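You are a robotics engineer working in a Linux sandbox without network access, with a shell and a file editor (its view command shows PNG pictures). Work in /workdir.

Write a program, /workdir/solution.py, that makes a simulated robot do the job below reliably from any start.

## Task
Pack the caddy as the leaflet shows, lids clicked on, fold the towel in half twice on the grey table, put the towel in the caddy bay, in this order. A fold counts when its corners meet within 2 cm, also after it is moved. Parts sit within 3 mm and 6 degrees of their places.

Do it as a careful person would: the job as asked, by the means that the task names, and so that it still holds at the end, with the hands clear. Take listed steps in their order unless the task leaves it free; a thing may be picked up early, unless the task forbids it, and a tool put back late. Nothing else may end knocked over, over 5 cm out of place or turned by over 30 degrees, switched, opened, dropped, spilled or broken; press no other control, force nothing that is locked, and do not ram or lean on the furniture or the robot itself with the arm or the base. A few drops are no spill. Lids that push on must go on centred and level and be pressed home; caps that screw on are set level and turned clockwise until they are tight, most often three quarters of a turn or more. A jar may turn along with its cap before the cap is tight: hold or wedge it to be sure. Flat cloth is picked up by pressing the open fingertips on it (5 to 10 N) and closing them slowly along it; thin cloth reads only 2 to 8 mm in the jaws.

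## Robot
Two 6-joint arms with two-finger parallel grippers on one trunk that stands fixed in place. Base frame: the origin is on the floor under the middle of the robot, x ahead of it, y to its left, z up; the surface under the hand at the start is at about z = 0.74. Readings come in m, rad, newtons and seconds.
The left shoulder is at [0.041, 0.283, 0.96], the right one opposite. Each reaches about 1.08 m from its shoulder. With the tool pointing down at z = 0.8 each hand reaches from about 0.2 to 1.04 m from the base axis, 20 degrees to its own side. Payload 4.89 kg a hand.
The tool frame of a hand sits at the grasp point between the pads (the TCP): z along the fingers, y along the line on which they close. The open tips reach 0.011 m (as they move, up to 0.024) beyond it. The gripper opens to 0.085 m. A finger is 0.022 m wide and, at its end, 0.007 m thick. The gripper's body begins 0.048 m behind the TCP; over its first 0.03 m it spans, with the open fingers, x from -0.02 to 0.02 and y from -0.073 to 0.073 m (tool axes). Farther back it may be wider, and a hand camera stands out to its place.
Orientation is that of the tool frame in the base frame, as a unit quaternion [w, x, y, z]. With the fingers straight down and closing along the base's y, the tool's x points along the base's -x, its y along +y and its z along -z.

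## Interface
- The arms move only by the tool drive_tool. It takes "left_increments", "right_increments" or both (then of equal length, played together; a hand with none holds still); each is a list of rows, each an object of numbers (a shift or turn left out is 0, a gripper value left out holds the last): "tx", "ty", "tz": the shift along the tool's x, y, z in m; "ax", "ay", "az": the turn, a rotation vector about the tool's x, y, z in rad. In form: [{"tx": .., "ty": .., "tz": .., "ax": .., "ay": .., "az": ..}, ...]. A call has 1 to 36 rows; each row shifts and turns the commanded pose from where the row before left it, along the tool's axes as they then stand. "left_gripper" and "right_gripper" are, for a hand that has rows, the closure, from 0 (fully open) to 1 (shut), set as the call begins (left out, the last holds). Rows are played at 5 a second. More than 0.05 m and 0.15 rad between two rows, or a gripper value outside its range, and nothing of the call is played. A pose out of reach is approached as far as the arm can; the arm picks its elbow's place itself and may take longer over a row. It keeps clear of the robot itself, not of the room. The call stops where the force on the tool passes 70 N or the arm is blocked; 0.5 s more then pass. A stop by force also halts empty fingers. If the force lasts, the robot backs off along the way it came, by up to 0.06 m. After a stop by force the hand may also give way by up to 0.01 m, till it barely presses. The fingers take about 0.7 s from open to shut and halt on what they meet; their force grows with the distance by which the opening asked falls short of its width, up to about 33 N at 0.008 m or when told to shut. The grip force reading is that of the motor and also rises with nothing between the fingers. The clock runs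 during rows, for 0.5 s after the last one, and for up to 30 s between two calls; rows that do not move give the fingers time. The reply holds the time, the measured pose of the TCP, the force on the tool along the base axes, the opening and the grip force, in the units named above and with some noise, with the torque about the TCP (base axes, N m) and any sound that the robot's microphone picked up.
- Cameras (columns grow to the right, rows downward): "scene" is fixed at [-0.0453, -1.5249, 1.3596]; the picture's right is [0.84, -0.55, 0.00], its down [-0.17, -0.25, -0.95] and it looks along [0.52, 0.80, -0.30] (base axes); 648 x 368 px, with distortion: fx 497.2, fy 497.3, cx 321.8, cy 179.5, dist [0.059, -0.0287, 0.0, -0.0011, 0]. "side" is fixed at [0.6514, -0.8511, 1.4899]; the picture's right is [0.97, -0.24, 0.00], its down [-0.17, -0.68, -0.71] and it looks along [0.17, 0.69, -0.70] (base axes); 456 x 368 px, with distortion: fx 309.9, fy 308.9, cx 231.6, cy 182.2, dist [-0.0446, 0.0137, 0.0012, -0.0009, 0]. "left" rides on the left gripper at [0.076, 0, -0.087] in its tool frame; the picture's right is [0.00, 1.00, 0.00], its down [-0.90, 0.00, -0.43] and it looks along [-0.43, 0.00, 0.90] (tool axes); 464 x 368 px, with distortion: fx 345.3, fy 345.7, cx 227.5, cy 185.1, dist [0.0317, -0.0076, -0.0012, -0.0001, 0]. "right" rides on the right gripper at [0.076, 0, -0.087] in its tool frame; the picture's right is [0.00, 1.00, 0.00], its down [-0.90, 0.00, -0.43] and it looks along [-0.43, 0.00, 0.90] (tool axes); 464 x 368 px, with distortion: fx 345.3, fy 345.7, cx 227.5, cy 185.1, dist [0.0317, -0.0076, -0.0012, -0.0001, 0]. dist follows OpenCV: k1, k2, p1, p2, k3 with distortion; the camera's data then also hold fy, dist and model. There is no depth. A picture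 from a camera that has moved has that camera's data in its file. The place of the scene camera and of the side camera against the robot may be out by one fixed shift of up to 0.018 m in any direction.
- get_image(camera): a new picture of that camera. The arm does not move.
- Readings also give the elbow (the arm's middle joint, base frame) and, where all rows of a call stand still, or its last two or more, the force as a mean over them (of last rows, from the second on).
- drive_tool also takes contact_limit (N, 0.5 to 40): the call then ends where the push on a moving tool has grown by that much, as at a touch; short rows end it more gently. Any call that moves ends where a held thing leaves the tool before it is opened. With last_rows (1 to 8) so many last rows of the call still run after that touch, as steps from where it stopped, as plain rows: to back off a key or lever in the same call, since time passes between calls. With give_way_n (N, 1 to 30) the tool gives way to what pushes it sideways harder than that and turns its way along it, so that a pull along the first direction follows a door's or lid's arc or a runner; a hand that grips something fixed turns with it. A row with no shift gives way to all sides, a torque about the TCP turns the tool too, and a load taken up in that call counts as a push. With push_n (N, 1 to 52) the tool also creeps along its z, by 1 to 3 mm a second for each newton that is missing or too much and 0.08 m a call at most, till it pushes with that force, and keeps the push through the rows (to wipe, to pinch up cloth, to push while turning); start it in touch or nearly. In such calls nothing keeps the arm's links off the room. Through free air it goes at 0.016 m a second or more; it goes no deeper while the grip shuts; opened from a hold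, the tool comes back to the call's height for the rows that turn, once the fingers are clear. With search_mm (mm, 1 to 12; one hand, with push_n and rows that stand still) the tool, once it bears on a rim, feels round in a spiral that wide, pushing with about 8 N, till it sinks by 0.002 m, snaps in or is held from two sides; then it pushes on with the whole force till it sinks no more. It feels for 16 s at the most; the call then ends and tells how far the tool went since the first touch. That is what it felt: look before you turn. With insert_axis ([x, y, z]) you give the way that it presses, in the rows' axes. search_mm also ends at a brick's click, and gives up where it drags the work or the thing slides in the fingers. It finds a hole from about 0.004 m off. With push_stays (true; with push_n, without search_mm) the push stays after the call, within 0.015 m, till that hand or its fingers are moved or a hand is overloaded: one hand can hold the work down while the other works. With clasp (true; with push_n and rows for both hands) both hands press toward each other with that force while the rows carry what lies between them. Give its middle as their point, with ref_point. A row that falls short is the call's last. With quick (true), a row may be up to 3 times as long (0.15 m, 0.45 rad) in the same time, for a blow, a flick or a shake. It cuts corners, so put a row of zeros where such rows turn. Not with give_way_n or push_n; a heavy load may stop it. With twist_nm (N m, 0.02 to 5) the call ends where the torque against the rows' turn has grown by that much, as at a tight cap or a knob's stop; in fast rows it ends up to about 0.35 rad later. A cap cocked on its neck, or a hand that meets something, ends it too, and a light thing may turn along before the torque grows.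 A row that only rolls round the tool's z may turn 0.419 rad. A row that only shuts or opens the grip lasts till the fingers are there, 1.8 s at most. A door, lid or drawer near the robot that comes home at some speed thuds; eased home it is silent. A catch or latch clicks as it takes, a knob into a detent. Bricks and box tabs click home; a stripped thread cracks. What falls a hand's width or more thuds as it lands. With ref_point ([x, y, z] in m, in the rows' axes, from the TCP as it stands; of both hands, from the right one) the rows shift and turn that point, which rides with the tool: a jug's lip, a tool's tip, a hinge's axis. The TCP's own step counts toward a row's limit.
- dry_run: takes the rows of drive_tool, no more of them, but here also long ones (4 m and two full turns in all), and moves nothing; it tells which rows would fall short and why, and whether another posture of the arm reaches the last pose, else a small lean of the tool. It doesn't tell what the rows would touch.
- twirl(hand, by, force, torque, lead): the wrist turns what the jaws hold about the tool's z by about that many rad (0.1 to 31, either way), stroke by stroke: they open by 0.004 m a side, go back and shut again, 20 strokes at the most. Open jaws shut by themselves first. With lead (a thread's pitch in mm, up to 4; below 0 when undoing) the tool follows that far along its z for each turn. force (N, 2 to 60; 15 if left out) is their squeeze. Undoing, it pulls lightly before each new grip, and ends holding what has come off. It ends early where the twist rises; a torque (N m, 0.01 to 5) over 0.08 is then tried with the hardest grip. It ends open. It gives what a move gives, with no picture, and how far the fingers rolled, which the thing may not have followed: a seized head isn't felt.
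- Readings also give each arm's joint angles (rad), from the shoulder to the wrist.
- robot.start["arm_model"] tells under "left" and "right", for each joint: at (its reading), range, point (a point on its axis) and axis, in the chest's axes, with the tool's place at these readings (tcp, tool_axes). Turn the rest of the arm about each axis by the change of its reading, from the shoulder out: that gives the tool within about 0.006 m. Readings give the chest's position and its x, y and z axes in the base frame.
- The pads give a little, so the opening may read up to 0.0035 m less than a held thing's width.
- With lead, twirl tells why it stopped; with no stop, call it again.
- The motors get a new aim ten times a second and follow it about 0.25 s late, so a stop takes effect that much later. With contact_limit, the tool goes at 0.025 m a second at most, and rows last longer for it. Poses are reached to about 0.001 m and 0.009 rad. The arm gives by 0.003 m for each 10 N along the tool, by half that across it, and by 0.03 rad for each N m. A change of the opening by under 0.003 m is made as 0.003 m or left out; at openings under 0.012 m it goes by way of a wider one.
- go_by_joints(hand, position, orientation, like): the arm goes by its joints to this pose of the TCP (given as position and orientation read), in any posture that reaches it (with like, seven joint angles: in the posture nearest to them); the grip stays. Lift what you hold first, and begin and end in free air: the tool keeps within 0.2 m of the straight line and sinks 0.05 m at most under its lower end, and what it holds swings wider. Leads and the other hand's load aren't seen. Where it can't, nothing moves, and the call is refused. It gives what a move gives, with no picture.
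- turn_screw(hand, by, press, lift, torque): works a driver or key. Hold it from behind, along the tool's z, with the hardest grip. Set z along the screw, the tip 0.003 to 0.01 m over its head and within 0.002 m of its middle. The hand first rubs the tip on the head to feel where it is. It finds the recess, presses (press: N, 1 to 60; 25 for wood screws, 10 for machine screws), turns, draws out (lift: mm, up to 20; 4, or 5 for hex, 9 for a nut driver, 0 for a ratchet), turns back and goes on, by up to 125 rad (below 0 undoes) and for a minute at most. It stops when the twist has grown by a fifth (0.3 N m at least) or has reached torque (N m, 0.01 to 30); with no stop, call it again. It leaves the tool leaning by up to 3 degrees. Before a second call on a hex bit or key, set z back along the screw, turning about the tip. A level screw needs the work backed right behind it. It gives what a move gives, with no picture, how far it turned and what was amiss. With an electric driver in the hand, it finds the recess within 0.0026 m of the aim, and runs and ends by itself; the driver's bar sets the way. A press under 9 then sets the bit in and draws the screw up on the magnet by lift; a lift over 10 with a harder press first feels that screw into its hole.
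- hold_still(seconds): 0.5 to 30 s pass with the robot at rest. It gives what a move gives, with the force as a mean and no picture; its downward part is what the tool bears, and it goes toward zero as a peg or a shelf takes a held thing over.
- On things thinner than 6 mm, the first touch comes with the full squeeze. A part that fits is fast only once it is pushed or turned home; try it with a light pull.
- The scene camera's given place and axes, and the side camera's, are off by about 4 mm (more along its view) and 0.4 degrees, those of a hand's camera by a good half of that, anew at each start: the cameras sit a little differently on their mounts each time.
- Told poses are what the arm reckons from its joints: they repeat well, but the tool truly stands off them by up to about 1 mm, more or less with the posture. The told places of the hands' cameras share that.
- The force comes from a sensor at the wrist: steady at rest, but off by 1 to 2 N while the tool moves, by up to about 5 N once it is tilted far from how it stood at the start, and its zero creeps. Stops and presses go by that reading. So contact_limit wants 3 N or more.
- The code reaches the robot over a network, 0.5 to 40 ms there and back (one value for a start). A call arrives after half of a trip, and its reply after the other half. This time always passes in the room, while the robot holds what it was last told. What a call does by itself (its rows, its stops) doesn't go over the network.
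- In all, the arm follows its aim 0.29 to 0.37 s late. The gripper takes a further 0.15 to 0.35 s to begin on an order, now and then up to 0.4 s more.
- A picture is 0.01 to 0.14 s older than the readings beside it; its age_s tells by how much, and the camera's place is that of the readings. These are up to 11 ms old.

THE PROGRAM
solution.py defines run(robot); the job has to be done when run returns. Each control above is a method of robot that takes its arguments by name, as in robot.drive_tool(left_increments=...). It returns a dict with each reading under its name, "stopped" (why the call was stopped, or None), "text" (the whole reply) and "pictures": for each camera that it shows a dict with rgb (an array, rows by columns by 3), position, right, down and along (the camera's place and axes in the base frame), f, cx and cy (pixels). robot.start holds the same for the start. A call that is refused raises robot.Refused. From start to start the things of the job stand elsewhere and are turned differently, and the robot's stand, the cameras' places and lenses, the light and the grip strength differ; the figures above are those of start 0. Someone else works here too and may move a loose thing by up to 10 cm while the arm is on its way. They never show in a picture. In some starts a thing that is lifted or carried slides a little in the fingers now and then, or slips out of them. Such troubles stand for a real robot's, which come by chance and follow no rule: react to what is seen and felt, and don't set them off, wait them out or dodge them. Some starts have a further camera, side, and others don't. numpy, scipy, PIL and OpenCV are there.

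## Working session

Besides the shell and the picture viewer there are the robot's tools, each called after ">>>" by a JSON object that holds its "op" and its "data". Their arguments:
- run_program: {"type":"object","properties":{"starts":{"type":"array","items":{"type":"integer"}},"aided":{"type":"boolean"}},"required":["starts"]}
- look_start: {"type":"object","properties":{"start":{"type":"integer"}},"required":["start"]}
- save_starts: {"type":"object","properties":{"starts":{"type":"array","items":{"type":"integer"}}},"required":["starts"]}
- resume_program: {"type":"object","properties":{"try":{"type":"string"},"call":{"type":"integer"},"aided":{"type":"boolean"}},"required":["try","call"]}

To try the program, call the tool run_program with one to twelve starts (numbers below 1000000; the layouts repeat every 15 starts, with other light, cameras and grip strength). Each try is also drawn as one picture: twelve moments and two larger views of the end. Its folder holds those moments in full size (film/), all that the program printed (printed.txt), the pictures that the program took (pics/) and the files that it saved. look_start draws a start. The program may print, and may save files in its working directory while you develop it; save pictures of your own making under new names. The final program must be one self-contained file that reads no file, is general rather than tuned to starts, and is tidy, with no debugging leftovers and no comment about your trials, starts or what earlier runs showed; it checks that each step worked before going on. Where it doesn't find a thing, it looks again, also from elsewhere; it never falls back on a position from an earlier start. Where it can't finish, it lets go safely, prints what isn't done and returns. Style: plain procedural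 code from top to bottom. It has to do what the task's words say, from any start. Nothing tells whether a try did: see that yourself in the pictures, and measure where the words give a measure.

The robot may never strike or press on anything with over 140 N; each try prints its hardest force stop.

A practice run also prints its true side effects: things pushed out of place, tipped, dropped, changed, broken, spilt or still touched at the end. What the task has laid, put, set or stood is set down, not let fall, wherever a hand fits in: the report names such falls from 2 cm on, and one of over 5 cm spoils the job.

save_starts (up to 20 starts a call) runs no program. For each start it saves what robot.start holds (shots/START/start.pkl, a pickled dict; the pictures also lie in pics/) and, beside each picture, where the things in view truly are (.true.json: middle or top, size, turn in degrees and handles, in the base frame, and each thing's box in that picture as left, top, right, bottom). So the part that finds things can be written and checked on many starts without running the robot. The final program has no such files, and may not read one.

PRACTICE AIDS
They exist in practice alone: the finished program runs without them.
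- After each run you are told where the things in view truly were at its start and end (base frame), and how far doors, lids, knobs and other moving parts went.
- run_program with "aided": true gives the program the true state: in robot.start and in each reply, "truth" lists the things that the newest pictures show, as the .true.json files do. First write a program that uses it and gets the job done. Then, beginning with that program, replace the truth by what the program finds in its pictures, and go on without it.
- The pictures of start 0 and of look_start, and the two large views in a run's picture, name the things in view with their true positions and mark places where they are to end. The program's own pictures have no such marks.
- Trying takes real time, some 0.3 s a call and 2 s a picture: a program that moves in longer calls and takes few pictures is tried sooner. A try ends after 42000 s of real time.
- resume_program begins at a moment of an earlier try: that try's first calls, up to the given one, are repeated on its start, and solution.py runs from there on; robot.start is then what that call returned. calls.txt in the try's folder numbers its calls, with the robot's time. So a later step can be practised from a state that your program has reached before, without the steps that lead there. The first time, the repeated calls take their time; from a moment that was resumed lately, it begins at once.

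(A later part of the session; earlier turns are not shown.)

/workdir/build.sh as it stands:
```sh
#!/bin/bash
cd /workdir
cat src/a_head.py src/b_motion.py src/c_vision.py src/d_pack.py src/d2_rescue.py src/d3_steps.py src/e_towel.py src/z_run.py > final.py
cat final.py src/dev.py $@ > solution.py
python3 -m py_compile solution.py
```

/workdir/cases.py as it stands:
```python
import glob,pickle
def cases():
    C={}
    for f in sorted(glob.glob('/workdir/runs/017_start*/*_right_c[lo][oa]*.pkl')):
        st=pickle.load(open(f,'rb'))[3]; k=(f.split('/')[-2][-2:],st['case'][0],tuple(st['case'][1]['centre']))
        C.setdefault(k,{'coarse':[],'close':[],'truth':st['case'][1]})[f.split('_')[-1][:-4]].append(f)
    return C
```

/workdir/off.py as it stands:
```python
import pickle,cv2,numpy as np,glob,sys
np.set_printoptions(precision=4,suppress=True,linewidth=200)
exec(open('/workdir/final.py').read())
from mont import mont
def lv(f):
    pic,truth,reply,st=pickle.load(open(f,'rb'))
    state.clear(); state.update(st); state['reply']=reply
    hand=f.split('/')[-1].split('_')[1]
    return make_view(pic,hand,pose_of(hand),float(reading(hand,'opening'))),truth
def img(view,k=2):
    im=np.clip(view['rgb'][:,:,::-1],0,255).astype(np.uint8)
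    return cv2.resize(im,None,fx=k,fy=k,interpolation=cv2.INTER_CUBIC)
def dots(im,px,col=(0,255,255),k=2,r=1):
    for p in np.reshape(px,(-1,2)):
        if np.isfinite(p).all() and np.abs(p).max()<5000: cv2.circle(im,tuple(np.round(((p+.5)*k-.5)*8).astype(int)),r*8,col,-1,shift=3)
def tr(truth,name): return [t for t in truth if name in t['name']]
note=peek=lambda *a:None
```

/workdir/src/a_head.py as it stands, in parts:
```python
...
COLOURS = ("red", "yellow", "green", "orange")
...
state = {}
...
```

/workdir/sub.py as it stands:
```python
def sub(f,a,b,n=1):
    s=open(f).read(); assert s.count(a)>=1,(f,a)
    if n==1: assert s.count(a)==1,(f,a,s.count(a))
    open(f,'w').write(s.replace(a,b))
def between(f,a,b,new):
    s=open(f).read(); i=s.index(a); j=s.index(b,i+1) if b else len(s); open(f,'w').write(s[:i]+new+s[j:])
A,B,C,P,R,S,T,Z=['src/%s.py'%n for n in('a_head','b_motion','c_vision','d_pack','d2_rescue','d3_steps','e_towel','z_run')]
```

```bash
cd /workdir && cat src/e_towel.py; cat src/x5.py src/x8.py
```

```text
# ---------------------------------------------------------------- handling cloth

def cloth_pose(hand, point, height, yaw, lean=(0.0, 0.0), opening=0.004):
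    """The pose with the fingertips at a height over a table point, leaning outward as far as the reach needs."""
    pose = np.array([*point[:2], TABLE + height, *lean, yaw])
    outward = unit(pose[:2] - PAN_AXIS[hand][:2])
    for _ in range(50):
        if spare_reach(hand, backed(pose, tip_reach(opening))) >= 0.012:
            break
        pose[3:5] += DEGREE * outward
    return within_reach(hand, backed(pose, tip_reach(opening)), 0.008)


def level_pose(point, height, roll, opening):
    """The nearly level pose, one finger over the other, with the lower fingertip at a height over a table point."""
    middle = np.array([*point, TABLE + height]) + opening / 2 * np.array([np.cos(LEVEL), 0.0, np.sin(LEVEL)])
    return backed(np.array([*middle, LEVEL, 0.0, roll]), tip_reach(opening))


def holding_hem(hem, roll, layers=0, opening=AJAR):
    """The pose of a hand that has the towel's hem between its fingers, over so many layers of cloth."""
    return level_pose(hem + (HEM_DEPTH, 0.0), 0.0105 + layers * LAYER, roll, opening)


def over(hand, height):
    """The hand's pose with the fingertips at least this high."""
    return cloth_pose(hand, tips_of(hand), max(height, tips_of(hand)[2] - TABLE), pose_of(hand)[5])


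def stand_by(hand):
    """Where a hand waits while the other works on the towel."""
    return pose_at((0.47, state["middle"] + 0.05 + SIDE[hand] * 0.4, 1.02), -SIDE[hand] * 55 * DEGREE, 20 * DEGREE)


def alone(hand, *poses, opening=FULL_OPENING):
    """Bring one empty hand through poses over the towel while the other stands by."""
    other = HANDS[hand == "left"]
    move_hands({hand: [over(hand, 0.2), *poses], other: [over(other, 0.2)] + [stand_by(other)] * len(poses)},
               openings={hand: opening, other: FULL_OPENING}, rest=1)


def survey(hand, point, height):
    """The towel's outline, seen by one hand from over a point."""
    alone(hand, cloth_pose(hand, np.array(point), height, 0.0))
    return towel_outline(look(hand))


def edge_near(hand, point, way, aside):
    """Where the hand's camera sees the towel's edge stand out farthest against a direction, near a point."""
    points, seen = towel_outline(look(hand))
    ahead, across = relative((*point, bearing(way)), points).T
    near = seen & (np.abs(ahead) < 0.045) & (np.abs(across) < aside)
    if not near.any():
        raise Trouble("the towel isn't where it was seen")
    return points[near & (ahead < ahead[near].min() + 0.0015)].mean(0)


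def pinch(hand, point, way, about, bite, aside=0.03):
    """Pinch the towel at a point of its edge: one finger holds it down while the other sweeps the edge up against it.

    The way leads into the cloth, and the hand's yaw stays near the one given.
    """
    opening, yaw = bite + 0.016, about + wrapped(bearing(way) - np.pi / 2 - about, np.pi)
    move(hand, over(hand, 0.13), cloth_pose(hand, point, 0.13, yaw), opening=FULL_OPENING, rest=1)
    edge = edge_near(hand, point, way, aside)
    note("close look", (edge - point) * 1000)

    def jaws(width, height, tilt=0.0):
        return cloth_pose(hand, edge + (bite - width / 2 * np.cos(tilt)) * way, height - width / 2 * np.sin(tilt),
                          yaw, tilt * way, width)

    move(hand, jaws(opening, 0.05), jaws(opening, 0.034), jaws(opening, 0.018), opening=opening)
    feel(hand, jaws(opening, -0.001), 6.0, 0.003)
    thick = tips_of(hand)[2] - TABLE
    note("pressed", thick, reading(hand, "force"))
    for width in np.linspace(opening, 0.0, 5)[int(thick < 0.0045):]:
        tilt = np.arcsin(np.clip((thick - 0.002) / (width + 0.007), 0.0, 0.4))
        follow({hand: [jaws(width, thick, tilt)]}, rest=1, push_n=7, openings={hand: width})
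    state["pinching"].add(hand)
    peek("pinched")
    check_grips()


def take_hem(hems, rolls, opening):
    """Grip the towel by its faces where its hem overhangs the table: the lower finger goes under it and lifts it."""
    edge, paths = state["edge"] - 0.005, {}
    for hand, (x, y) in hems.items():
        stops = ((x - 0.04, 0.03), (x - 0.035, -0.034), (edge, -0.034))
        paths[hand] = [over(hand, 0.12), cloth_pose(hand, (edge - 0.02, y), 0.14, rolls[hand], (LEVEL / 2, 0.0)),
                       *(level_pose((ahead, y), height, rolls[hand], opening) for ahead, height in stops)]
    move_hands(paths, openings=dict.fromkeys(hems, opening), step=0.03, rest=1)
    peek("under")
    move_hands({hand: [level_pose((edge, hem[1]), 0.0105, rolls[hand], opening),
                       holding_hem(hem, rolls[hand], opening=opening)] for hand, hem in hems.items()}, step=0.012)
    wait(hems, 1, AJAR)
    move_hands({hand: [holding_hem(hem, rolls[hand])] for hand, hem in hems.items()})
    wait(hems, 1, 0.0)
    state["pinching"] |= set(hems)
    peek("clasped", list(hems))
    check_grips()


def leave_hem(hands):
    state["pinching"] -= set(hands)
    wait(hands, 1, AJAR)
    peek("opened")
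    move_hands({hand: [shifted(pose_of(hand), (-0.055, 0.0, 0.0))] for hand in hands}, step=0.014)


def crimp(hand, tilt):
    """Bend the held hem up and back again, so that its layers take the same set."""
    held, tips = pose_of(hand), tips_of(hand)
    poses = [cloth_pose(hand, tips, 0.016, held[5], (lean, 0.0)) for lean in ((LEVEL + tilt) / 2, tilt)]
    haul({hand: poses}, 0.02, 2)
    peek("crimp")
    haul({hand: [poses[0], held]}, 0.02)


def check_grips():
    note("holding", [(hand, reading(hand, "opening"), reading(hand, "force")) for hand in state["pinching"]])
    if any(reading(hand, "opening") < 0.001 for hand in state["pinching"]):
        raise Trouble("the towel isn't in the fingers")


def haul(paths, step=0.04, rest=0):
    """Move the hands that hold the towel."""
    if not follow(paths, step=step, rest=rest):
        raise Trouble("the towel slipped or caught: " + state["reply"]["stopped"])
    check_grips()


def unpinch(hands, away=(0.0, 0.0, 0.03), opening=0.05):
    state["pinching"] -= set(hands)
    wait(hands, 1, opening)
    move_hands({hand: [shifted(pose_of(hand), away)] for hand in hands}, step=0.015)


def lay_off():
    """Lay the towel on the table from whichever hand still holds it."""
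    holding = [hand for hand in HANDS if hand in state["pinching"] and reading(hand, "opening") > 0.001]
    state["pinching"] = set()
    wait([hand for hand in HANDS if hand not in holding[:1]], 1, 0.05)
    for hand in holding[:1]:
        other, y = HANDS[hand == "left"], state["middle"]
        move(other, over(other, 0.2), stand_by(other))
        move(hand, over(hand, 0.5), cloth_pose(hand, (0.76, y - 0.04), 0.5, 0.0),
             cloth_pose(hand, (0.76, y + 0.22), 0.03, 0.0))
        unpinch([hand])


def abreast(span, y, yaws, stops):
    """Paths for both hands side by side; each stop is an x, a height and a tilt away from the robot."""
    return {hand: [cloth_pose(hand, (x, y + SIDE[hand] * span / 2), height, yaw * DEGREE, (tilt * DEGREE, 0.0))
                   for x, height, tilt in stops] for hand, yaw in zip(HANDS, yaws)}


def drape(span, drop, y, yaws, hems, height):
    """Holding two corners a span apart, let the towel hang before the table, then draw it out over the edge.

    The hems are the x at which its lower end is to lie, on the left and on the right.
    """
    haul({hand: [over(hand, 0.12)] for hand in HANDS})
    edge, top = state["edge"], max(drop + 0.03, 0.34)
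    haul(abreast(span, y, yaws, [(edge + 0.05, top, 0), (edge - 0.08, top, 0), (edge - 0.08, drop - 0.1, 0)]), rest=1)
    peek("hang2")
    haul({hand: abreast(span, y, yaws, [(edge + 0.1, drop / 2.5, 0), (hem + drop - 0.05, height + 0.02, 0),
                                        (hem + drop, height, 0)])[hand] for hand, hem in zip(HANDS, hems)}, 0.035)
    peek("draped")


# ---------------------------------------------------------------- spreading the towel

def pull_out(points):
    """Lift the towel out of the caddy by its middle and lay it on the table."""
    caddy = state["caddy"]
    spot = placed(caddy, np.clip(relative(caddy, points.mean(0)), (-0.05, -0.085), (0.02, 0.085)))
    alone("right", *(cloth_pose("right", spot, height, caddy[2]) for height in (0.25, 0.08)), opening=0.06)
    feel("right", cloth_pose("right", spot, 0.004, caddy[2], opening=0.06), 6.0)
    for width in (0.04, 0.02, 0.0):
        wait(["right"], 2, width, push_n=7)
    state["pinching"].add("right")
    haul({"right": [over("right", 0.08), cloth_pose("right", spot - (0.04, 0.0), 0.5, 0.0)]}, 0.02)
    lay_off()


def inward(points, tip):
    """The way into the cloth from a corner of its outline."""
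    return unit(unit(points[np.abs(length(points - tip) - 0.03) < 0.005] - tip).mean(0))


def flaw(corner):
    """How unlike a flat corner of the towel a corner of its outline is."""
    return abs(corner["angle"] - 88 * DEGREE) / 3 + 150 * corner["crooked"] + 10 * (corner["tip"][0] < state["edge"] + 0.008)


def trail():
    """Let the towel hang from the left hand and draw it out along the table; gives its outline and its trailing end."""
    y, here = state["middle"] + 0.06, tips_of("left")
    move("right", stand_by("right"))
    haul({"left": [over("left", 0.06), cloth_pose("left", (0.72, here[1] - 0.08), DIAGONAL + 0.01, 0.0),
                   cloth_pose("left", (0.7, y - 0.18), DIAGONAL + 0.01, 0.0)]}, rest=3)
    haul({"left": [cloth_pose("left", (0.7, y - 0.16), DIAGONAL - 0.05, 0.0), cloth_pose("left", (0.72, y - 0.07), DIAGONAL - 0.08, 0.0),
                   cloth_pose("left", (0.8, y + 0.25), 0.11, 0.0), cloth_pose("left", (0.82, y + 0.32), 0.04, 0.0)]})
    move("right", cloth_pose("right", (0.66, y - 0.07), 0.28, 0.0), rest=1)
    points, seen = towel_outline(look("right"))
    peek("trailed")
    return points, points[np.argmax(length(points - tips_of("left")[:2]) * seen)]


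def lay_triangle(points, tip):
    """With the trailing end in the right hand, drape the towel over its diagonal.

    Gives its outline then, and the corners that lie clear on the robot's side of the diagonal, from the left hand on.
    """
    span = DIAGONAL - 2 * BITE - 0.018
    pinch("right", tip, inward(points, tip), 30 * DEGREE, BITE)
    drape(span, 0.21, state["middle"] + span / 2 - 0.11, (-30, 30), [state["edge"] + 0.05] * 2, 0.012)
    unpinch(["right"])
    held = tips_of("left")
    haul({"left": [cloth_pose("left", held, 0.02, 0.0, (0.0, -20 * DEGREE))],
          "right": [cloth_pose("right", (0.66, held[1] - 0.24), 0.28, 0.0)]}, rest=1)
    wait(["right"], 1, FULL_OPENING)
    points, seen = towel_outline(look("right"))
    note("triangle corners", [(corner["tip"], length(corner["tip"] - held[:2]), round(corner["angle"] / DEGREE), round(flaw(corner), 2)) for corner in towel_corners(points, seen)])
    tips = [corner["tip"] for corner in towel_corners(points, seen) if flaw(corner) < 0.4
            and abs(corner["angle"] - np.pi / 2) < 12 * DEGREE and corner["tip"][0] < held[0] - 0.1]
    return points, sorted(tips, key=lambda tip: length(tip - held[:2]))


def spread(points, seen, setbacks):
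    """Find two corners across the towel, from them the two of a short side, and lay it out by those."""
    corners = sorted(towel_corners(points, seen), key=flaw)
    note("heap corners", [(corner["tip"], round(corner["angle"] / DEGREE), round(flaw(corner), 2)) for corner in corners])
    tip = corners[setbacks // 2 % len(corners)]["tip"] if corners else points[np.argmax(points[:, 1])]
    for _ in range(4):
        pinch("left", tip, inward(points, tip), 45 * DEGREE, BITE)
        points, tip = trail()
        note("trail length", length(tip - tips_of("left")[:2]), tip)
        if length(tip - tips_of("left")[:2]) > DIAGONAL - BITE - 0.04:
            points, tips = lay_triangle(points, tip)
            if tips:
                tip = tips[0]
                if 0.19 < length(tip - tips_of("left")[:2]) < 0.27:
                    break
            else:
                points, tip = trail()
        unpinch(["left"])
        move("right", stand_by("right"))
    else:
        raise Trouble("can't make out a short side of the towel")
    beneath = length(tip - tips_of("left")[:2]) < (0.224, 0.232, 0.215)[setbacks % 3]
    note("beneath", beneath, length(tip - tips_of("left")[:2]))
    inset, hem = BITE / np.sqrt(2), state["edge"] - OVERHANG - 0.002
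    pinch("right", tip, inward(points, tip), 60 * DEGREE, BITE)
    drape(TOWEL_WIDTH - 2 * inset - 0.006, TOWEL_LENGTH - inset, state["middle"], (-60 if beneath else 60, 70),
          (hem - 0.014, hem), 0.012)
    unpinch(HANDS)


# ---------------------------------------------------------------- folding

def lies_open(points, seen):
    """Whether the towel lies spread out, with a short side along the table's edge."""
    left, right = (points[np.argmax(points @ (-1, SIDE[hand]))] for hand in HANDS)
    area = cv2.contourArea(points.astype(np.float32)) / (TOWEL_LENGTH * TOWEL_WIDTH)
    note("near corners", left, right, length(left - right), "area", area)
    off = np.abs((left + right) / 2 - (state["edge"] - OVERHANG, state["middle"]))
    return (area > 0.72 and abs(length(left - right) - TOWEL_WIDTH + 0.01) < 0.03 and abs(left[0] - right[0]) < 0.045
            and np.all(off < (0.06, 0.05)))


def nudge(hand, corner, by):
    """Slide a corner of the towel away from the robot, or toward it, with a fingertip."""
    spot = np.array([max(state["edge"] + 0.02 + max(-by, 0.0), corner[0] + 0.02), corner[1] - SIDE[hand] * 0.03])
    alone(hand, *(cloth_pose(hand, spot, height, 0.0) for height in (0.06, 0.03, 0.014)), opening=0.0)
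    feel(hand, cloth_pose(hand, spot, -0.001, 0.0), 4.0)
    follow({hand: [shifted(pose_of(hand), (by, 0.0, 0.0))]}, step=0.006, push_n=5)


def overhanging_corners():
    """See to it that the near hem of the open towel hangs a little over the table's edge; gives its corners.

    It is seen aslant from the front, so that a hem that droops looks as long as it is.
    """
    for _ in range(4):
        outline = survey("right", (state["edge"] - 0.08, state["middle"] + 0.02), 0.22)
        corners = {hand: square_corner(*outline, (-1, SIDE[hand])) for hand in HANDS}
        note("hem corners", corners)
        peek("hem", ["right"])
        misses = {hand: state["edge"] - OVERHANG - 0.007 - corners[hand][0] for hand in HANDS}
        if max(map(abs, misses.values())) < 0.009:
            return corners
        for hand in HANDS:
            if abs(misses[hand]) > 0.006:
                nudge(hand, corners[hand], misses[hand])
    raise Trouble("the towel's hem doesn't come to lie over the table's edge")


def first_fold():
    """Take the near corners, draw the towel out by them, and bring them back over the other two."""
    corners = overhanging_corners()
    y, edge, span = state["middle"], state["edge"], TOWEL_WIDTH - 2 * HEM_INSET
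    rolls = {hand: -SIDE[hand] * np.pi / 2 for hand in HANDS}
    take_hem({hand: corners[hand] - (0.0, SIDE[hand] * HEM_INSET) for hand in HANDS}, rolls, 0.065)
    hems = np.full(2, edge - OVERHANG + 0.008)
    for _ in range(3):
        drape(span, TOWEL_LENGTH - HEM_DEPTH - 0.008, y, (-90, 90), hems, 0.035)
        haul(abreast(span, y, (-90, 90), [(edge + 0.3, 0.07, 0), (edge + 0.2, 0.125, 0), (edge + 0.125, 0.125, 0),
                                          (edge + 0.06, 0.1, 15), (edge + 0.015, 0.055, 40)]), 0.03, 1)
        left, right = lower = np.array([square_corner(*towel_outline(look(hand)), (-1, SIDE[hand])) for hand in HANDS])
        note("lower corners", lower.tolist())
        peek("back")
        misses = edge - OVERHANG - lower[:, 0]
        if np.abs(misses).max() < 0.008 and abs(left[1] - right[1] - TOWEL_WIDTH) < 0.016:
            break
        hems += np.clip(misses, -0.03, 0.03)
    else:
        raise Trouble("the towel doesn't come to lie straight")
    y = (left[1] + right[1]) / 2
    haul({hand: [holding_hem(np.array([x, y + SIDE[hand] * span / 2]), rolls[hand], 1)]
          for hand, x in zip(HANDS, lower[:, 0])}, 0.015, 1)
    peek("over")
    leave_hem(HANDS)


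def rectangle(points, seen, width):
    """The corners of the folded towel, which is to be this wide: near right, far right, far left, near left."""
    corners = np.array([square_corner(points, seen, way) for way in ((-1, -1), (1, -1), (1, 1), (-1, 1))])
    sides = length(corners - np.roll(corners, -1, 0))
    note("rectangle", sides, cv2.contourArea(points.astype(np.float32)), corners.tolist())
    if np.any(np.abs(sides - (0.213, width + 0.008, 0.213, width + 0.002)) > (0.02, 0.02, 0.02, 0.016)):
        raise Trouble("the towel's corners don't meet")
    return corners


def second_fold(corners):
    """Turn the left half of the folded towel over onto the right half, like a page."""
    near_right, far_right, far_left, near_left = corners
    leftward, away = unit(near_left - near_right), unit(far_left - near_left)
    inset, depth = V["inset2"], 0.022
    move("right", over("right", 0.3))
    take_hem({"left": near_left - inset * leftward}, {"left": np.pi / 2}, 0.07)
    if V["bend"] is not None:
        crimp("left", V["bend"] * DEGREE)
        peek("bent")
    for bite in (0.04, 0.046, 0.052):
        pinch("right", far_left - depth * away, -leftward, 0.0, bite, 0.006)
        if reading("right", "opening") > 0.0055:
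            break
        unpinch(["right"], opening=bite + 0.025)
    else:
        raise Trouble("can't pinch both layers of the towel")
    goals = {"left": holding_hem(near_right + (inset + 0.007) * leftward - 0.002 * away, -np.pi / 2, 2),
             "right": cloth_pose("right", far_right - depth * away + (bite - 0.005) * leftward, 0.024, pose_of("right")[5],
                                 15 * DEGREE * leftward)}
    paths = {}
    for hand, goal in goals.items():
        start = pose_of(hand)
        bow = np.array([-0.008 * (hand == "right"), 0.0, 0.39 * abs(goal[1] - start[1]), 0.0, 0.0, 0.0])
        paths[hand] = []
        for angle in np.linspace(0, np.pi, 13)[1:]:
            pose = start + (1 - np.cos(angle)) / 2 * (goal - start) + np.sin(angle) * bow
            pose[5] = start[5] + angle / np.pi * (goal - start)[5]
            paths[hand].append(pose)
    haul(paths, rest=1)
    peek("over")
    unpinch(["right"], (*(-0.055 * leftward), 0.02), bite + 0.01)
    move("right", over("right", 0.15))
    peek("far let go", ["right"])
    leave_hem(["left"])


def stow_towel(corners):
    """Take the folded towel by its hem and draw it over the wall into the bay, the same side up."""
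    caddy, inset = state["caddy"], V["offset"]
    take_hem({"right": corners[0] + inset * unit(corners[3] - corners[0])}, {"right": -np.pi / 2}, 0.08)
    y, lean = tips_of("right")[1], V["tilt3"] * DEGREE * heading(caddy[2] + np.pi / 2)

    def in_bay(along, height, share):
        return cloth_pose("right", placed(caddy, (TOWEL_WIDTH / 4 - 0.005 - inset, along)), height, caddy[2], share * lean)

    low = 0.02
    while clearance(obstacles(), "right", in_bay(-0.073, low, 1.0), 0.032) < 0.003:
        low += 0.002
    note("low", low)
    haul({"right": [cloth_pose("right", (state["edge"] + 0.025, y), 0.09, -np.pi / 2, (45 * DEGREE, 0.0)),
                    cloth_pose("right", (state["edge"] + 0.085, y), 0.21, -np.pi / 2),
                    in_bay(max(relative(caddy, (0.7, y))[1], 0.22), 0.22, 0.0)]}, 0.03, 1)
    stops = [(0.19, 0.2, 0.2), (0.1, 0.16, 0.6), (0.03, 0.12, 0.9), (-0.04, low + 0.025, 1.0), (-0.073, low, 1.0)]
    haul({"right": [in_bay(*stop) for stop in stops]}, 0.02, 1)
    peek("in bay")
    state["pinching"] = set()
    wait(["right"], 1, 0.032)
    move("right", raised(backed(pose_of("right"), 0.05), 0.005), step=0.012)
    travel("right", above_caddy(), rest=1, opening=FULL_OPENING)
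    points, seen = towel_outline(look("right"), TABLE + 0.015)
    peek("end", ["right"])
    across, along = relative(caddy, points).T
    rectangle(np.c_[along, -across], seen, TOWEL_WIDTH / 2)
    if np.abs(across).max() > 0.106 or np.abs(along).max() > 0.146:
        raise Trouble("the towel hangs over the bay's wall")


def towel_on_table():
    """See where the towel lies, and get it out of the caddy if it is in there; gives the y of its middle."""
    move_hands({"left": [over("left", 0.2), overview_pose("left")], "right": [over("right", 0.2), above_caddy()]},
               openings=dict.fromkeys(HANDS, FULL_OPENING), rest=1)
    points = find_towel(look("right"), 0.01)
    if points is not None and np.all(np.abs(relative(state["caddy"], points)) < (0.085, 0.13), axis=1).sum() > 15:
        pull_out(points)
        peek("pulled out")
        return state["middle"] + 0.05
    points = find_towel(look("left"), 0.01)
    if points is None:
        points = search_for("towel", lambda view: find_towel(view, 0.01))
    return points[:, 1].mean()


V = {}


def do_towel():
    k = (int(np.argmin(length(np.array(BAYS) - state["bay0"]))) + 6) % 15
    V.update(inset2=(0.015, 0.024)[k % 2], bend=(None, 10, -20)[k % 3], offset=(0.016, 0.03)[k // 2 % 2], tilt3=40, crimp=k // 4 % 2)
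    state["middle"] = y = max(0.02, placed(state["caddy"], [(-0.096, 0.1375), (0.165, 0.1375)])[:, 1].max() + 0.24)
    state["towel"] = []
    note("variant", k, V, "middle", y)
    x, setbacks = state["edge"] + 0.03, 0
    for _ in range(6):
        try:
            outline = survey("left", (x, towel_on_table()), 0.48)
            peek("survey", ["left"])
            if setbacks % 3 == 2 or not lies_open(*outline):
                spread(*outline, setbacks)
                if not lies_open(*survey("left", (x, y), 0.48)):
                    raise Trouble("the towel doesn't lie open")
            first_fold()
            corners = rectangle(*survey("right", (x, y), 0.24), TOWEL_WIDTH)
            peek("fold1", ["right"])
            second_fold(corners)
            corners = rectangle(*survey("right", (x, y - 0.07), 0.18), TOWEL_WIDTH / 2)
            peek("fold2", ["right"])
            if V["crimp"]:
                take_hem({"right": corners[0] + 0.013 * unit(corners[3] - corners[0])}, {"right": -np.pi / 2}, 0.08)
                crimp("right", 0.0)
                leave_hem(["right"])
                corners = rectangle(*survey("right", (x, y - 0.07), 0.18), TOWEL_WIDTH / 2)
                peek("crimped", ["right"])
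            stow_towel(corners)
            return
        except Trouble as trouble:
            print("Trying again:", trouble)
            setbacks += 1
            lay_off()
    raise Trouble("the towel isn't folded and in the bay")



def pack():
    for t in state['robot'].start['truth']:
        if t['name']=='caddy bay': state['bay0']=np.array(t['top'][:2])
    move_hands({hand: [at_height(pose_of(hand), 1.1), overview_pose(hand)] for hand in HANDS}, openings={hand: FULL_OPENING for hand in HANDS})
    state["caddy"] = search_for("caddy", find_caddy)
    attempt(calibrate)
    behind = pose_at((*placed(state["caddy"], (0.12, 0.02)), 1.05), 0.0, 15 * DEGREE)
    state["rack"] = search_for("rack", find_rack, [behind])
    state['order']=list(COLOURS)
    print('PACKED')

# ---- deliberate drops, to practise the rescue
_mv=move; SCH={}
def move(hand,*poses,**k):
    held=state['held']; who=_sys._getframe(1).f_code.co_name
    if not SCH:
        n=int(np.argmin(length(np.array(BAYS)-state['bay0']))); r=np.random.default_rng(SEED+n)
        SCH.update(rng=r,divider=int(r.integers(3)),bottle=int(r.integers(4)),lid=int(r.integers(4)),stopwatch=0)
        for kind in list(SCH)[1:]:
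            if kind not in KINDS[n%len(KINDS)]: SCH[kind]=-1
    if held and held['thing'] not in state['fallen'] and (who=='insert_divider' or who=='carry' and _sys._getframe(2).f_code.co_name!='put_down'):
        kind=held['thing'][0]; SCH[kind]-=1
        if SCH[kind]==-1:
            lo,hi={'divider':(0.0,0.75),'bottle':(0.45,1.0),'lid':(0.6,1.0),'stopwatch':(0.6,1.0)}[kind]
            P=np.array([pose_of(hand),*poses]); d=np.r_[0,np.cumsum(length(np.diff(P[:,:3],axis=0)))]
            f=SCH['rng'].uniform(lo,hi)*d[-1]; at=lambda f:np.array([np.interp(f,d,P[:,j]) for j in range(6)])
            _mv(hand,*[p for p,x in zip(P[1:],d[1:]) if x<f],at(f),step=0.025)
            state['held']=None
            follow({hand:[at(f+0.03)]},step=0.02,rest=2,openings={hand:held.get('width',0.003)+0.007})
            print('DROPPED',held['thing'],at(f),round(f/d[-1],2)); state['held']=held; note_slip()
    return _mv(hand,*poses,**k)
_ff=find_fallen
def find_fallen(thing):
    lie=_ff(thing); nm={'divider':'divider','stopwatch':'stopwatch','lid':'bottle lid','bottle':'sports bottle'}[thing[0]]
    T=sorted([t for t in state.get('truth') or [] if nm in t['name'] and 'centre' in t],key=lambda t:length(t['centre']-lie[:3,3]))
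    print('FOUND',thing,lie[:3,3],'tilt',round(np.degrees(np.arccos(np.clip(lie[2,2],-1,1)))),'TRUE',[(t['centre'],t['tilt']) for t in T[:1]]); return lie
_trace('drag',False); _trace('put_down',False)
CAP[0]=900
SEED=100; KINDS=[('divider','lid'),('bottle','stopwatch'),('divider','bottle'),('lid','stopwatch')]
```

```bash
cd /workdir && cat fake.py t_pack.py t_r.py t_pd.py; ls runs | tail -30
```

```text
# kinematic stand-in: catches coding errors and reach problems offline (no physics, no real pictures)
import json,sys,time,pickle
import numpy as np
src=open('/workdir/final.py').read()
exec(src); np.set_printoptions(precision=3,suppress=True,linewidth=200)
note=lambda *a:None
LOG=[]
class Fake:
    def __init__(s):
        s.p={'left':np.array([.58,.21,1.06]),'right':np.array([.68,-.38,1.04])}; s.R={h:POINTING_DOWN.copy() for h in HANDS}; s.o={h:.085 for h in HANDS}; s.t=0; s.start=s.rep()
    def rep(s):
        r={'text':'heard: snap','stopped':None,'t':s.t}
        for h in HANDS:
            x,y,z,w=Rotation.from_matrix(s.R[h]).as_quat(); r.update({h+'_position':s.p[h].copy(),h+'_orientation':[w,x,y,z],h+'_opening':s.o[h],h+'_force':[0,0,0]})
        return r
    def drive_tool(s,**k):
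        n=0
        for h in HANDS:
            if h+'_gripper' in k:
                s.o[h]=.085*(1-k[h+'_gripper'])
                if len(k[h+'_increments'])==1 and s.o[h]<.06 and round(s.o[h]+.008,4) in (NECK,LID_WIDTH,WATCH_LENGTH,WATCH_WIDTH): s.o[h]+=.008
                if s.o[h]<.002: s.o[h]=.0058
            rows=k.get(h+'_increments',[]); n=max(n,len(rows))
            for r in rows:
                d=np.array([r.get(a,0) for a in('tx','ty','tz')]); a=np.array([r.get(a,0) for a in('ax','ay','az')])
                assert length(d)<=.05 and length(a)<=.15,(d,a)
                s.p[h]=s.p[h]+s.R[h]@d; s.R[h]=s.R[h]@Rotation.from_rotvec(a).as_matrix()
                state['reply']=s.rep(); pose=pose_of(h); LOG.append((h,pose,state['held'] and state['held']['thing']))
                if spare_reach(h,pose)<0: print('  out of reach',h,pose,spare_reach(h,pose),sys._getframe(4).f_code.co_name)
        s.t+=n*.2+.5
        return s.rep()
def layout(s):
    T=json.load(open(f'/workdir/shots/{s}/pics/000_scene.true.json'))['things']; g=lambda n:[x for x in T if x['name']==n]
    b=g('caddy bay')[0]; robot=Fake(); state.clear()
    state.update(robot=robot,reply=robot.start,heard='',held=None,mouth={},order=list(COLOURS),caddy=np.array([*b['top'][:2],np.radians(b['yaw']+90)]),rack=np.array([*g('caddy divider')[1]['centre'][:2],0]),stowed=set(),loose={},racked=[],filled=[-.068,0,.068],fallen={},edge=.595)
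    tw=g('towel')[0]; cs=np.array(tw['corners'])[:,:2]; state['towel']=np.concatenate([np.linspace(a,b,8) for a,b in zip(cs,np.roll(cs,1,0))]); state['tw']=tw; state['bay0']=np.array(b['top'][:2])
    for k,n in(('bottle','sports bottle'),('lid','bottle lid')):
        for c,x in zip(COLOURS,g(n)): state['loose'][k,c]=np.array([*x['centre'][:2],0])
    w=g('black stopwatch')[0]; state['loose'][WATCH]=np.array([*w['centre'][:2],wrapped(np.radians(w['yaw']+90))])
exec(open('/workdir/fake.py').read())
look=lambda h:None
track_caddy=lambda v:None
sight=lambda v,t:state['loose'][t]
locate=lambda things:things
view_from=lambda pose:travel('right',within_reach('right',pose),opening=.085)
search_for=lambda n,f,first=():state['loose'][WATCH]
fit=lambda views,shape,colour,place,*a:(np.array(place),0,1.0)
_feel=feel
def feel(hand,pose,limit=5,step=.004):
    if sys._getframe(1).f_code.co_name=='click_lid': pose=raised(pose,.007)
    return _feel(hand,pose,limit,step)
ims=[]
for s in map(int,sys.argv[1:]):
    layout(s); LOG.clear(); t0=time.time(); B=obstacles()
    im=np.full((520,1000,3),255,np.uint8); P=lambda p:(int((0.45-p[1])*1000*.95),int((1.1-p[0])*1000*.95))
    g=plan_grid((.85,-.1),.27,.55,.003); m=beside(B,g).min(-1)<0
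    for p in g[m]: cv2.circle(im,P(p),2,(190,190,190),-1)
    try:
        for things in [BOTTLES]*4+[LIDS]*4+[[WATCH]]: stow_next(things)
    except Trouble as t: print('TROUBLE',t)
    print(s,'sim',round(state['robot'].t),'cpu',round(time.time()-t0,1))
    for h,p,t in LOG:
        if t:
            base={'bottle':.845+.04,'lid':.765,'stopwatch':.77}[t[0]]
            cv2.circle(im,P(p),int(2+max(0,p[2]-base)*70),{'bottle':(0,0,255),'lid':(255,0,0),'stopwatch':(0,0,0)}[t[0]],1)
    ims.append(im)
from mont import mont
mont(ims,'v/paths.png',3,.6)
exec(open('/workdir/fake.py').read())
from cases import cases
import os
_c=carry
def show(p): return '[%s lean %d,%d yaw %d]'%(np.round(p[:3],3),*np.round(np.degrees(p[3:])))
for k,c in cases().items():
    if k[1][0] not in sys.argv[1].split(',') or len(sys.argv)>2 and k[0] not in sys.argv[2].split(','): continue
    thing=k[1]; lie=pickle.load(open('v/lie_%s_%s.pkl'%(k[0],thing[0]),'rb'))
    if length(lie[:3,3]-c['truth']['centre'])>0.02: continue
    st=pickle.load(open(c['close'][-1],'rb'))[3]; robot=Fake(); state.clear(); state.update(st); state.update(robot=robot,reply=robot.start,fallen={thing:lie[:3,3]},held=None)
    state.setdefault('racked',[]); state['loose'].pop(thing,None)
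    if thing!=DIVIDER: state['racked']=[]
    if thing[0] in('lid','stopwatch'): state['loose']={a:b for a,b in state['loose'].items() if a[0]!='bottle'}; state['stowed']=set(BOTTLES); state['filled']=[-.068,0,.068]
    out='%s %s tilt %d at %s'%(k[0],thing[0],np.degrees(np.arccos(lie[2,2])),np.round(lie[:3,3],3))
    for n in range(3):
        lie=at_rest(thing,lie); t=time.time(); plan=plan_rescue(thing,lie); dt=time.time()-t
        if not plan and thing==DIVIDER: lie=straightened(lie); plan=plan_rescue(thing,lie)
        if not plan: out+='\n    NO PLAN %.0fs'%dt; break
        hand,g,o,w=plan; grip=in_tool(g,lie); low,off=lowering(thing,grip,o)
        out+='\n    %s %s w %.3f %.0fs'%(hand,show(g),w,dt)
        grips=lambda h,w:True
        try:
            seize(thing,lie,plan)
            if thing==DIVIDER and fits_slot(hand,grip,w):
                out+=' DIRECT tilt %d'%np.degrees(tilt_in(grip)); carry(holding_divider(slot(.068),.088)); break
            _rel=release; P=[]
            def release(): P.append(raised(pose_of(hand),.015)); _rel()
            put_down(); release=_rel
        except Trouble as e: out+=' TROUBLE '+str(e); break
        out+=' -> %s off %d'%(show(P[0]),np.degrees(off))
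        if thing!=DIVIDER: break
        lie=lie_of(tool_axes(P[0]),P[0][:3])@grip; up=lie[:3,1]*np.sign(lie[2,1]); lie[:3,:3]=Rotation.align_vectors([0,0,1],up)[0].as_matrix()@lie[:3,:3]; lie[2,3]=TABLE+.0015
    print(out,flush=True)
exec(open('/workdir/fake.py').read())
import pickle
C=pickle.load(open('v/c19.pkl','rb'))
exec(open('off.py').read().split("from mont import mont")[1].split('def img')[0])
def show(p): return '[%s lean %d,%d yaw %d]'%(np.round(p[:3],3),*np.round(np.degrees(p[3:])))
for i in map(int,sys.argv[1].split(',')):
    c=C[i]; V=[lv(f)[0] for f in c['files']]; thing=c['thing']; state.setdefault('tried',[]); state.setdefault('leaflet',np.array([state['rack'][0]+.1,state['rack'][1]-.075,0]))
    lie=at_rest(thing,best_lie(V,thing,c['found'],.12)[0]); robot=Fake(); state.update(robot=robot,reply=robot.start); grips=lambda h,w:True
    plan=plan_rescue(thing,lie); print(c['run'],thing,lie[:3,3],plan and show(plan[1]),'caddy',state['caddy'])
    if not plan: continue
    seize(thing,lie,plan); LOG.clear(); o=state['held']['opening']; put_down(); B=obstacles(thing)
    for h,p,held in LOG[-16:]: print('   ',show(p),round(clearance(B,h,p,o),4),held)
016_start56
016_start57
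016_start58
016_start59
017_start60
017_start61
017_start62
017_start63
017_start64
017_start65
017_start66
017_start67
017_start68
017_start69
017_start70
017_start71
018_start63
019_start72
019_start73
019_start74
019_start75
019_start76
019_start77
019_start78
019_start79
019_start80
019_start81
019_start82
019_start83
020_start0
```

```bash
cd /workdir && python3 - <<'E'
from sub import *
sub('fake.py',"    tw=g('towel')[0]","    state.update(failed=[],leaflet=np.array([state['rack'][0]+.085,state['rack'][1]-.075,0]))\n    tw=g('towel')[0]")
sub('t_pd.py',"state.setdefault('tried',[])","state.setdefault('failed',[])")
sub('t_r.py',"state.setdefault('racked',[]);","state.setdefault('racked',[]); state.setdefault('failed',[]); state.setdefault('leaflet',np.array([state['rack'][0]+.1,state['rack'][1]-.075,0]));")
sub('src/x5.py',"    state['order']=list(COLOURS)","    state['order']=list(COLOURS); state['leaflet']=np.array([state['rack'][0]+.1,state['rack'][1]-.075,0])")
E
./build.sh src/x5.py; (timeout 500 python3 t_pack.py 0 1 2 3 4 5 6 7 > v/tp1.txt 2>&1 &  timeout 500 python3 t_pack.py 8 9 10 11 12 13 14 > v/tp2.txt 2>&1; wait); cat v/tp1.txt v/tp2.txt
```

```text
0 sim 224 cpu 16.9
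1 sim 235 cpu 14.3
2 sim 236 cpu 14.7
3 sim 231 cpu 15.7
4 sim 188 cpu 14.3
5 sim 207 cpu 12.3
6 sim 205 cpu 12.6
7 sim 217 cpu 14.8
8 sim 230 cpu 15.2
9 sim 202 cpu 15.9
10 sim 266 cpu 19.2
11 sim 213 cpu 13.8
12 sim 220 cpu 16.1
13 sim 201 cpu 12.1
14 sim 244 cpu 12.0
```

```bash
cd /workdir && timeout 550 python3 t_pd.py 37,39,40,49,114,138 2>&1 | grep -v '^    ' | tail -20
```

```text
019_start75 ('divider', 'grey') [ 1.014 -0.286  0.742] [[ 1.014 -0.286  0.759] lean 15,13 yaw 42] caddy [ 0.729 -0.37  -0.111]
019_start75 ('divider', 'grey') [ 0.996 -0.251  0.742] [[ 0.997 -0.25   0.758] lean 8,7 yaw 41] caddy [ 0.729 -0.37  -0.111]
019_start75 ('divider', 'grey') [ 0.959 -0.238  0.742] [[ 0.961 -0.237  0.758] lean 8,6 yaw 40] caddy [ 0.729 -0.37  -0.111]
019_start75 ('divider', 'grey') [ 0.971 -0.27   0.742] [[ 0.973 -0.269  0.758] lean 8,7 yaw 41] caddy [ 0.729 -0.37  -0.111]
019_start81 ('divider', 'grey') [ 1.041 -0.317  0.782] [[ 1.022 -0.316  0.818] lean 27,-1 yaw -2] caddy [ 0.739 -0.317 -0.064]
019_start83 ('divider', 'grey') [ 1.034 -0.5    0.775] [[ 1.028 -0.505  0.785] lean 26,21 yaw -2] caddy [ 0.725 -0.39  -0.07 ]
```

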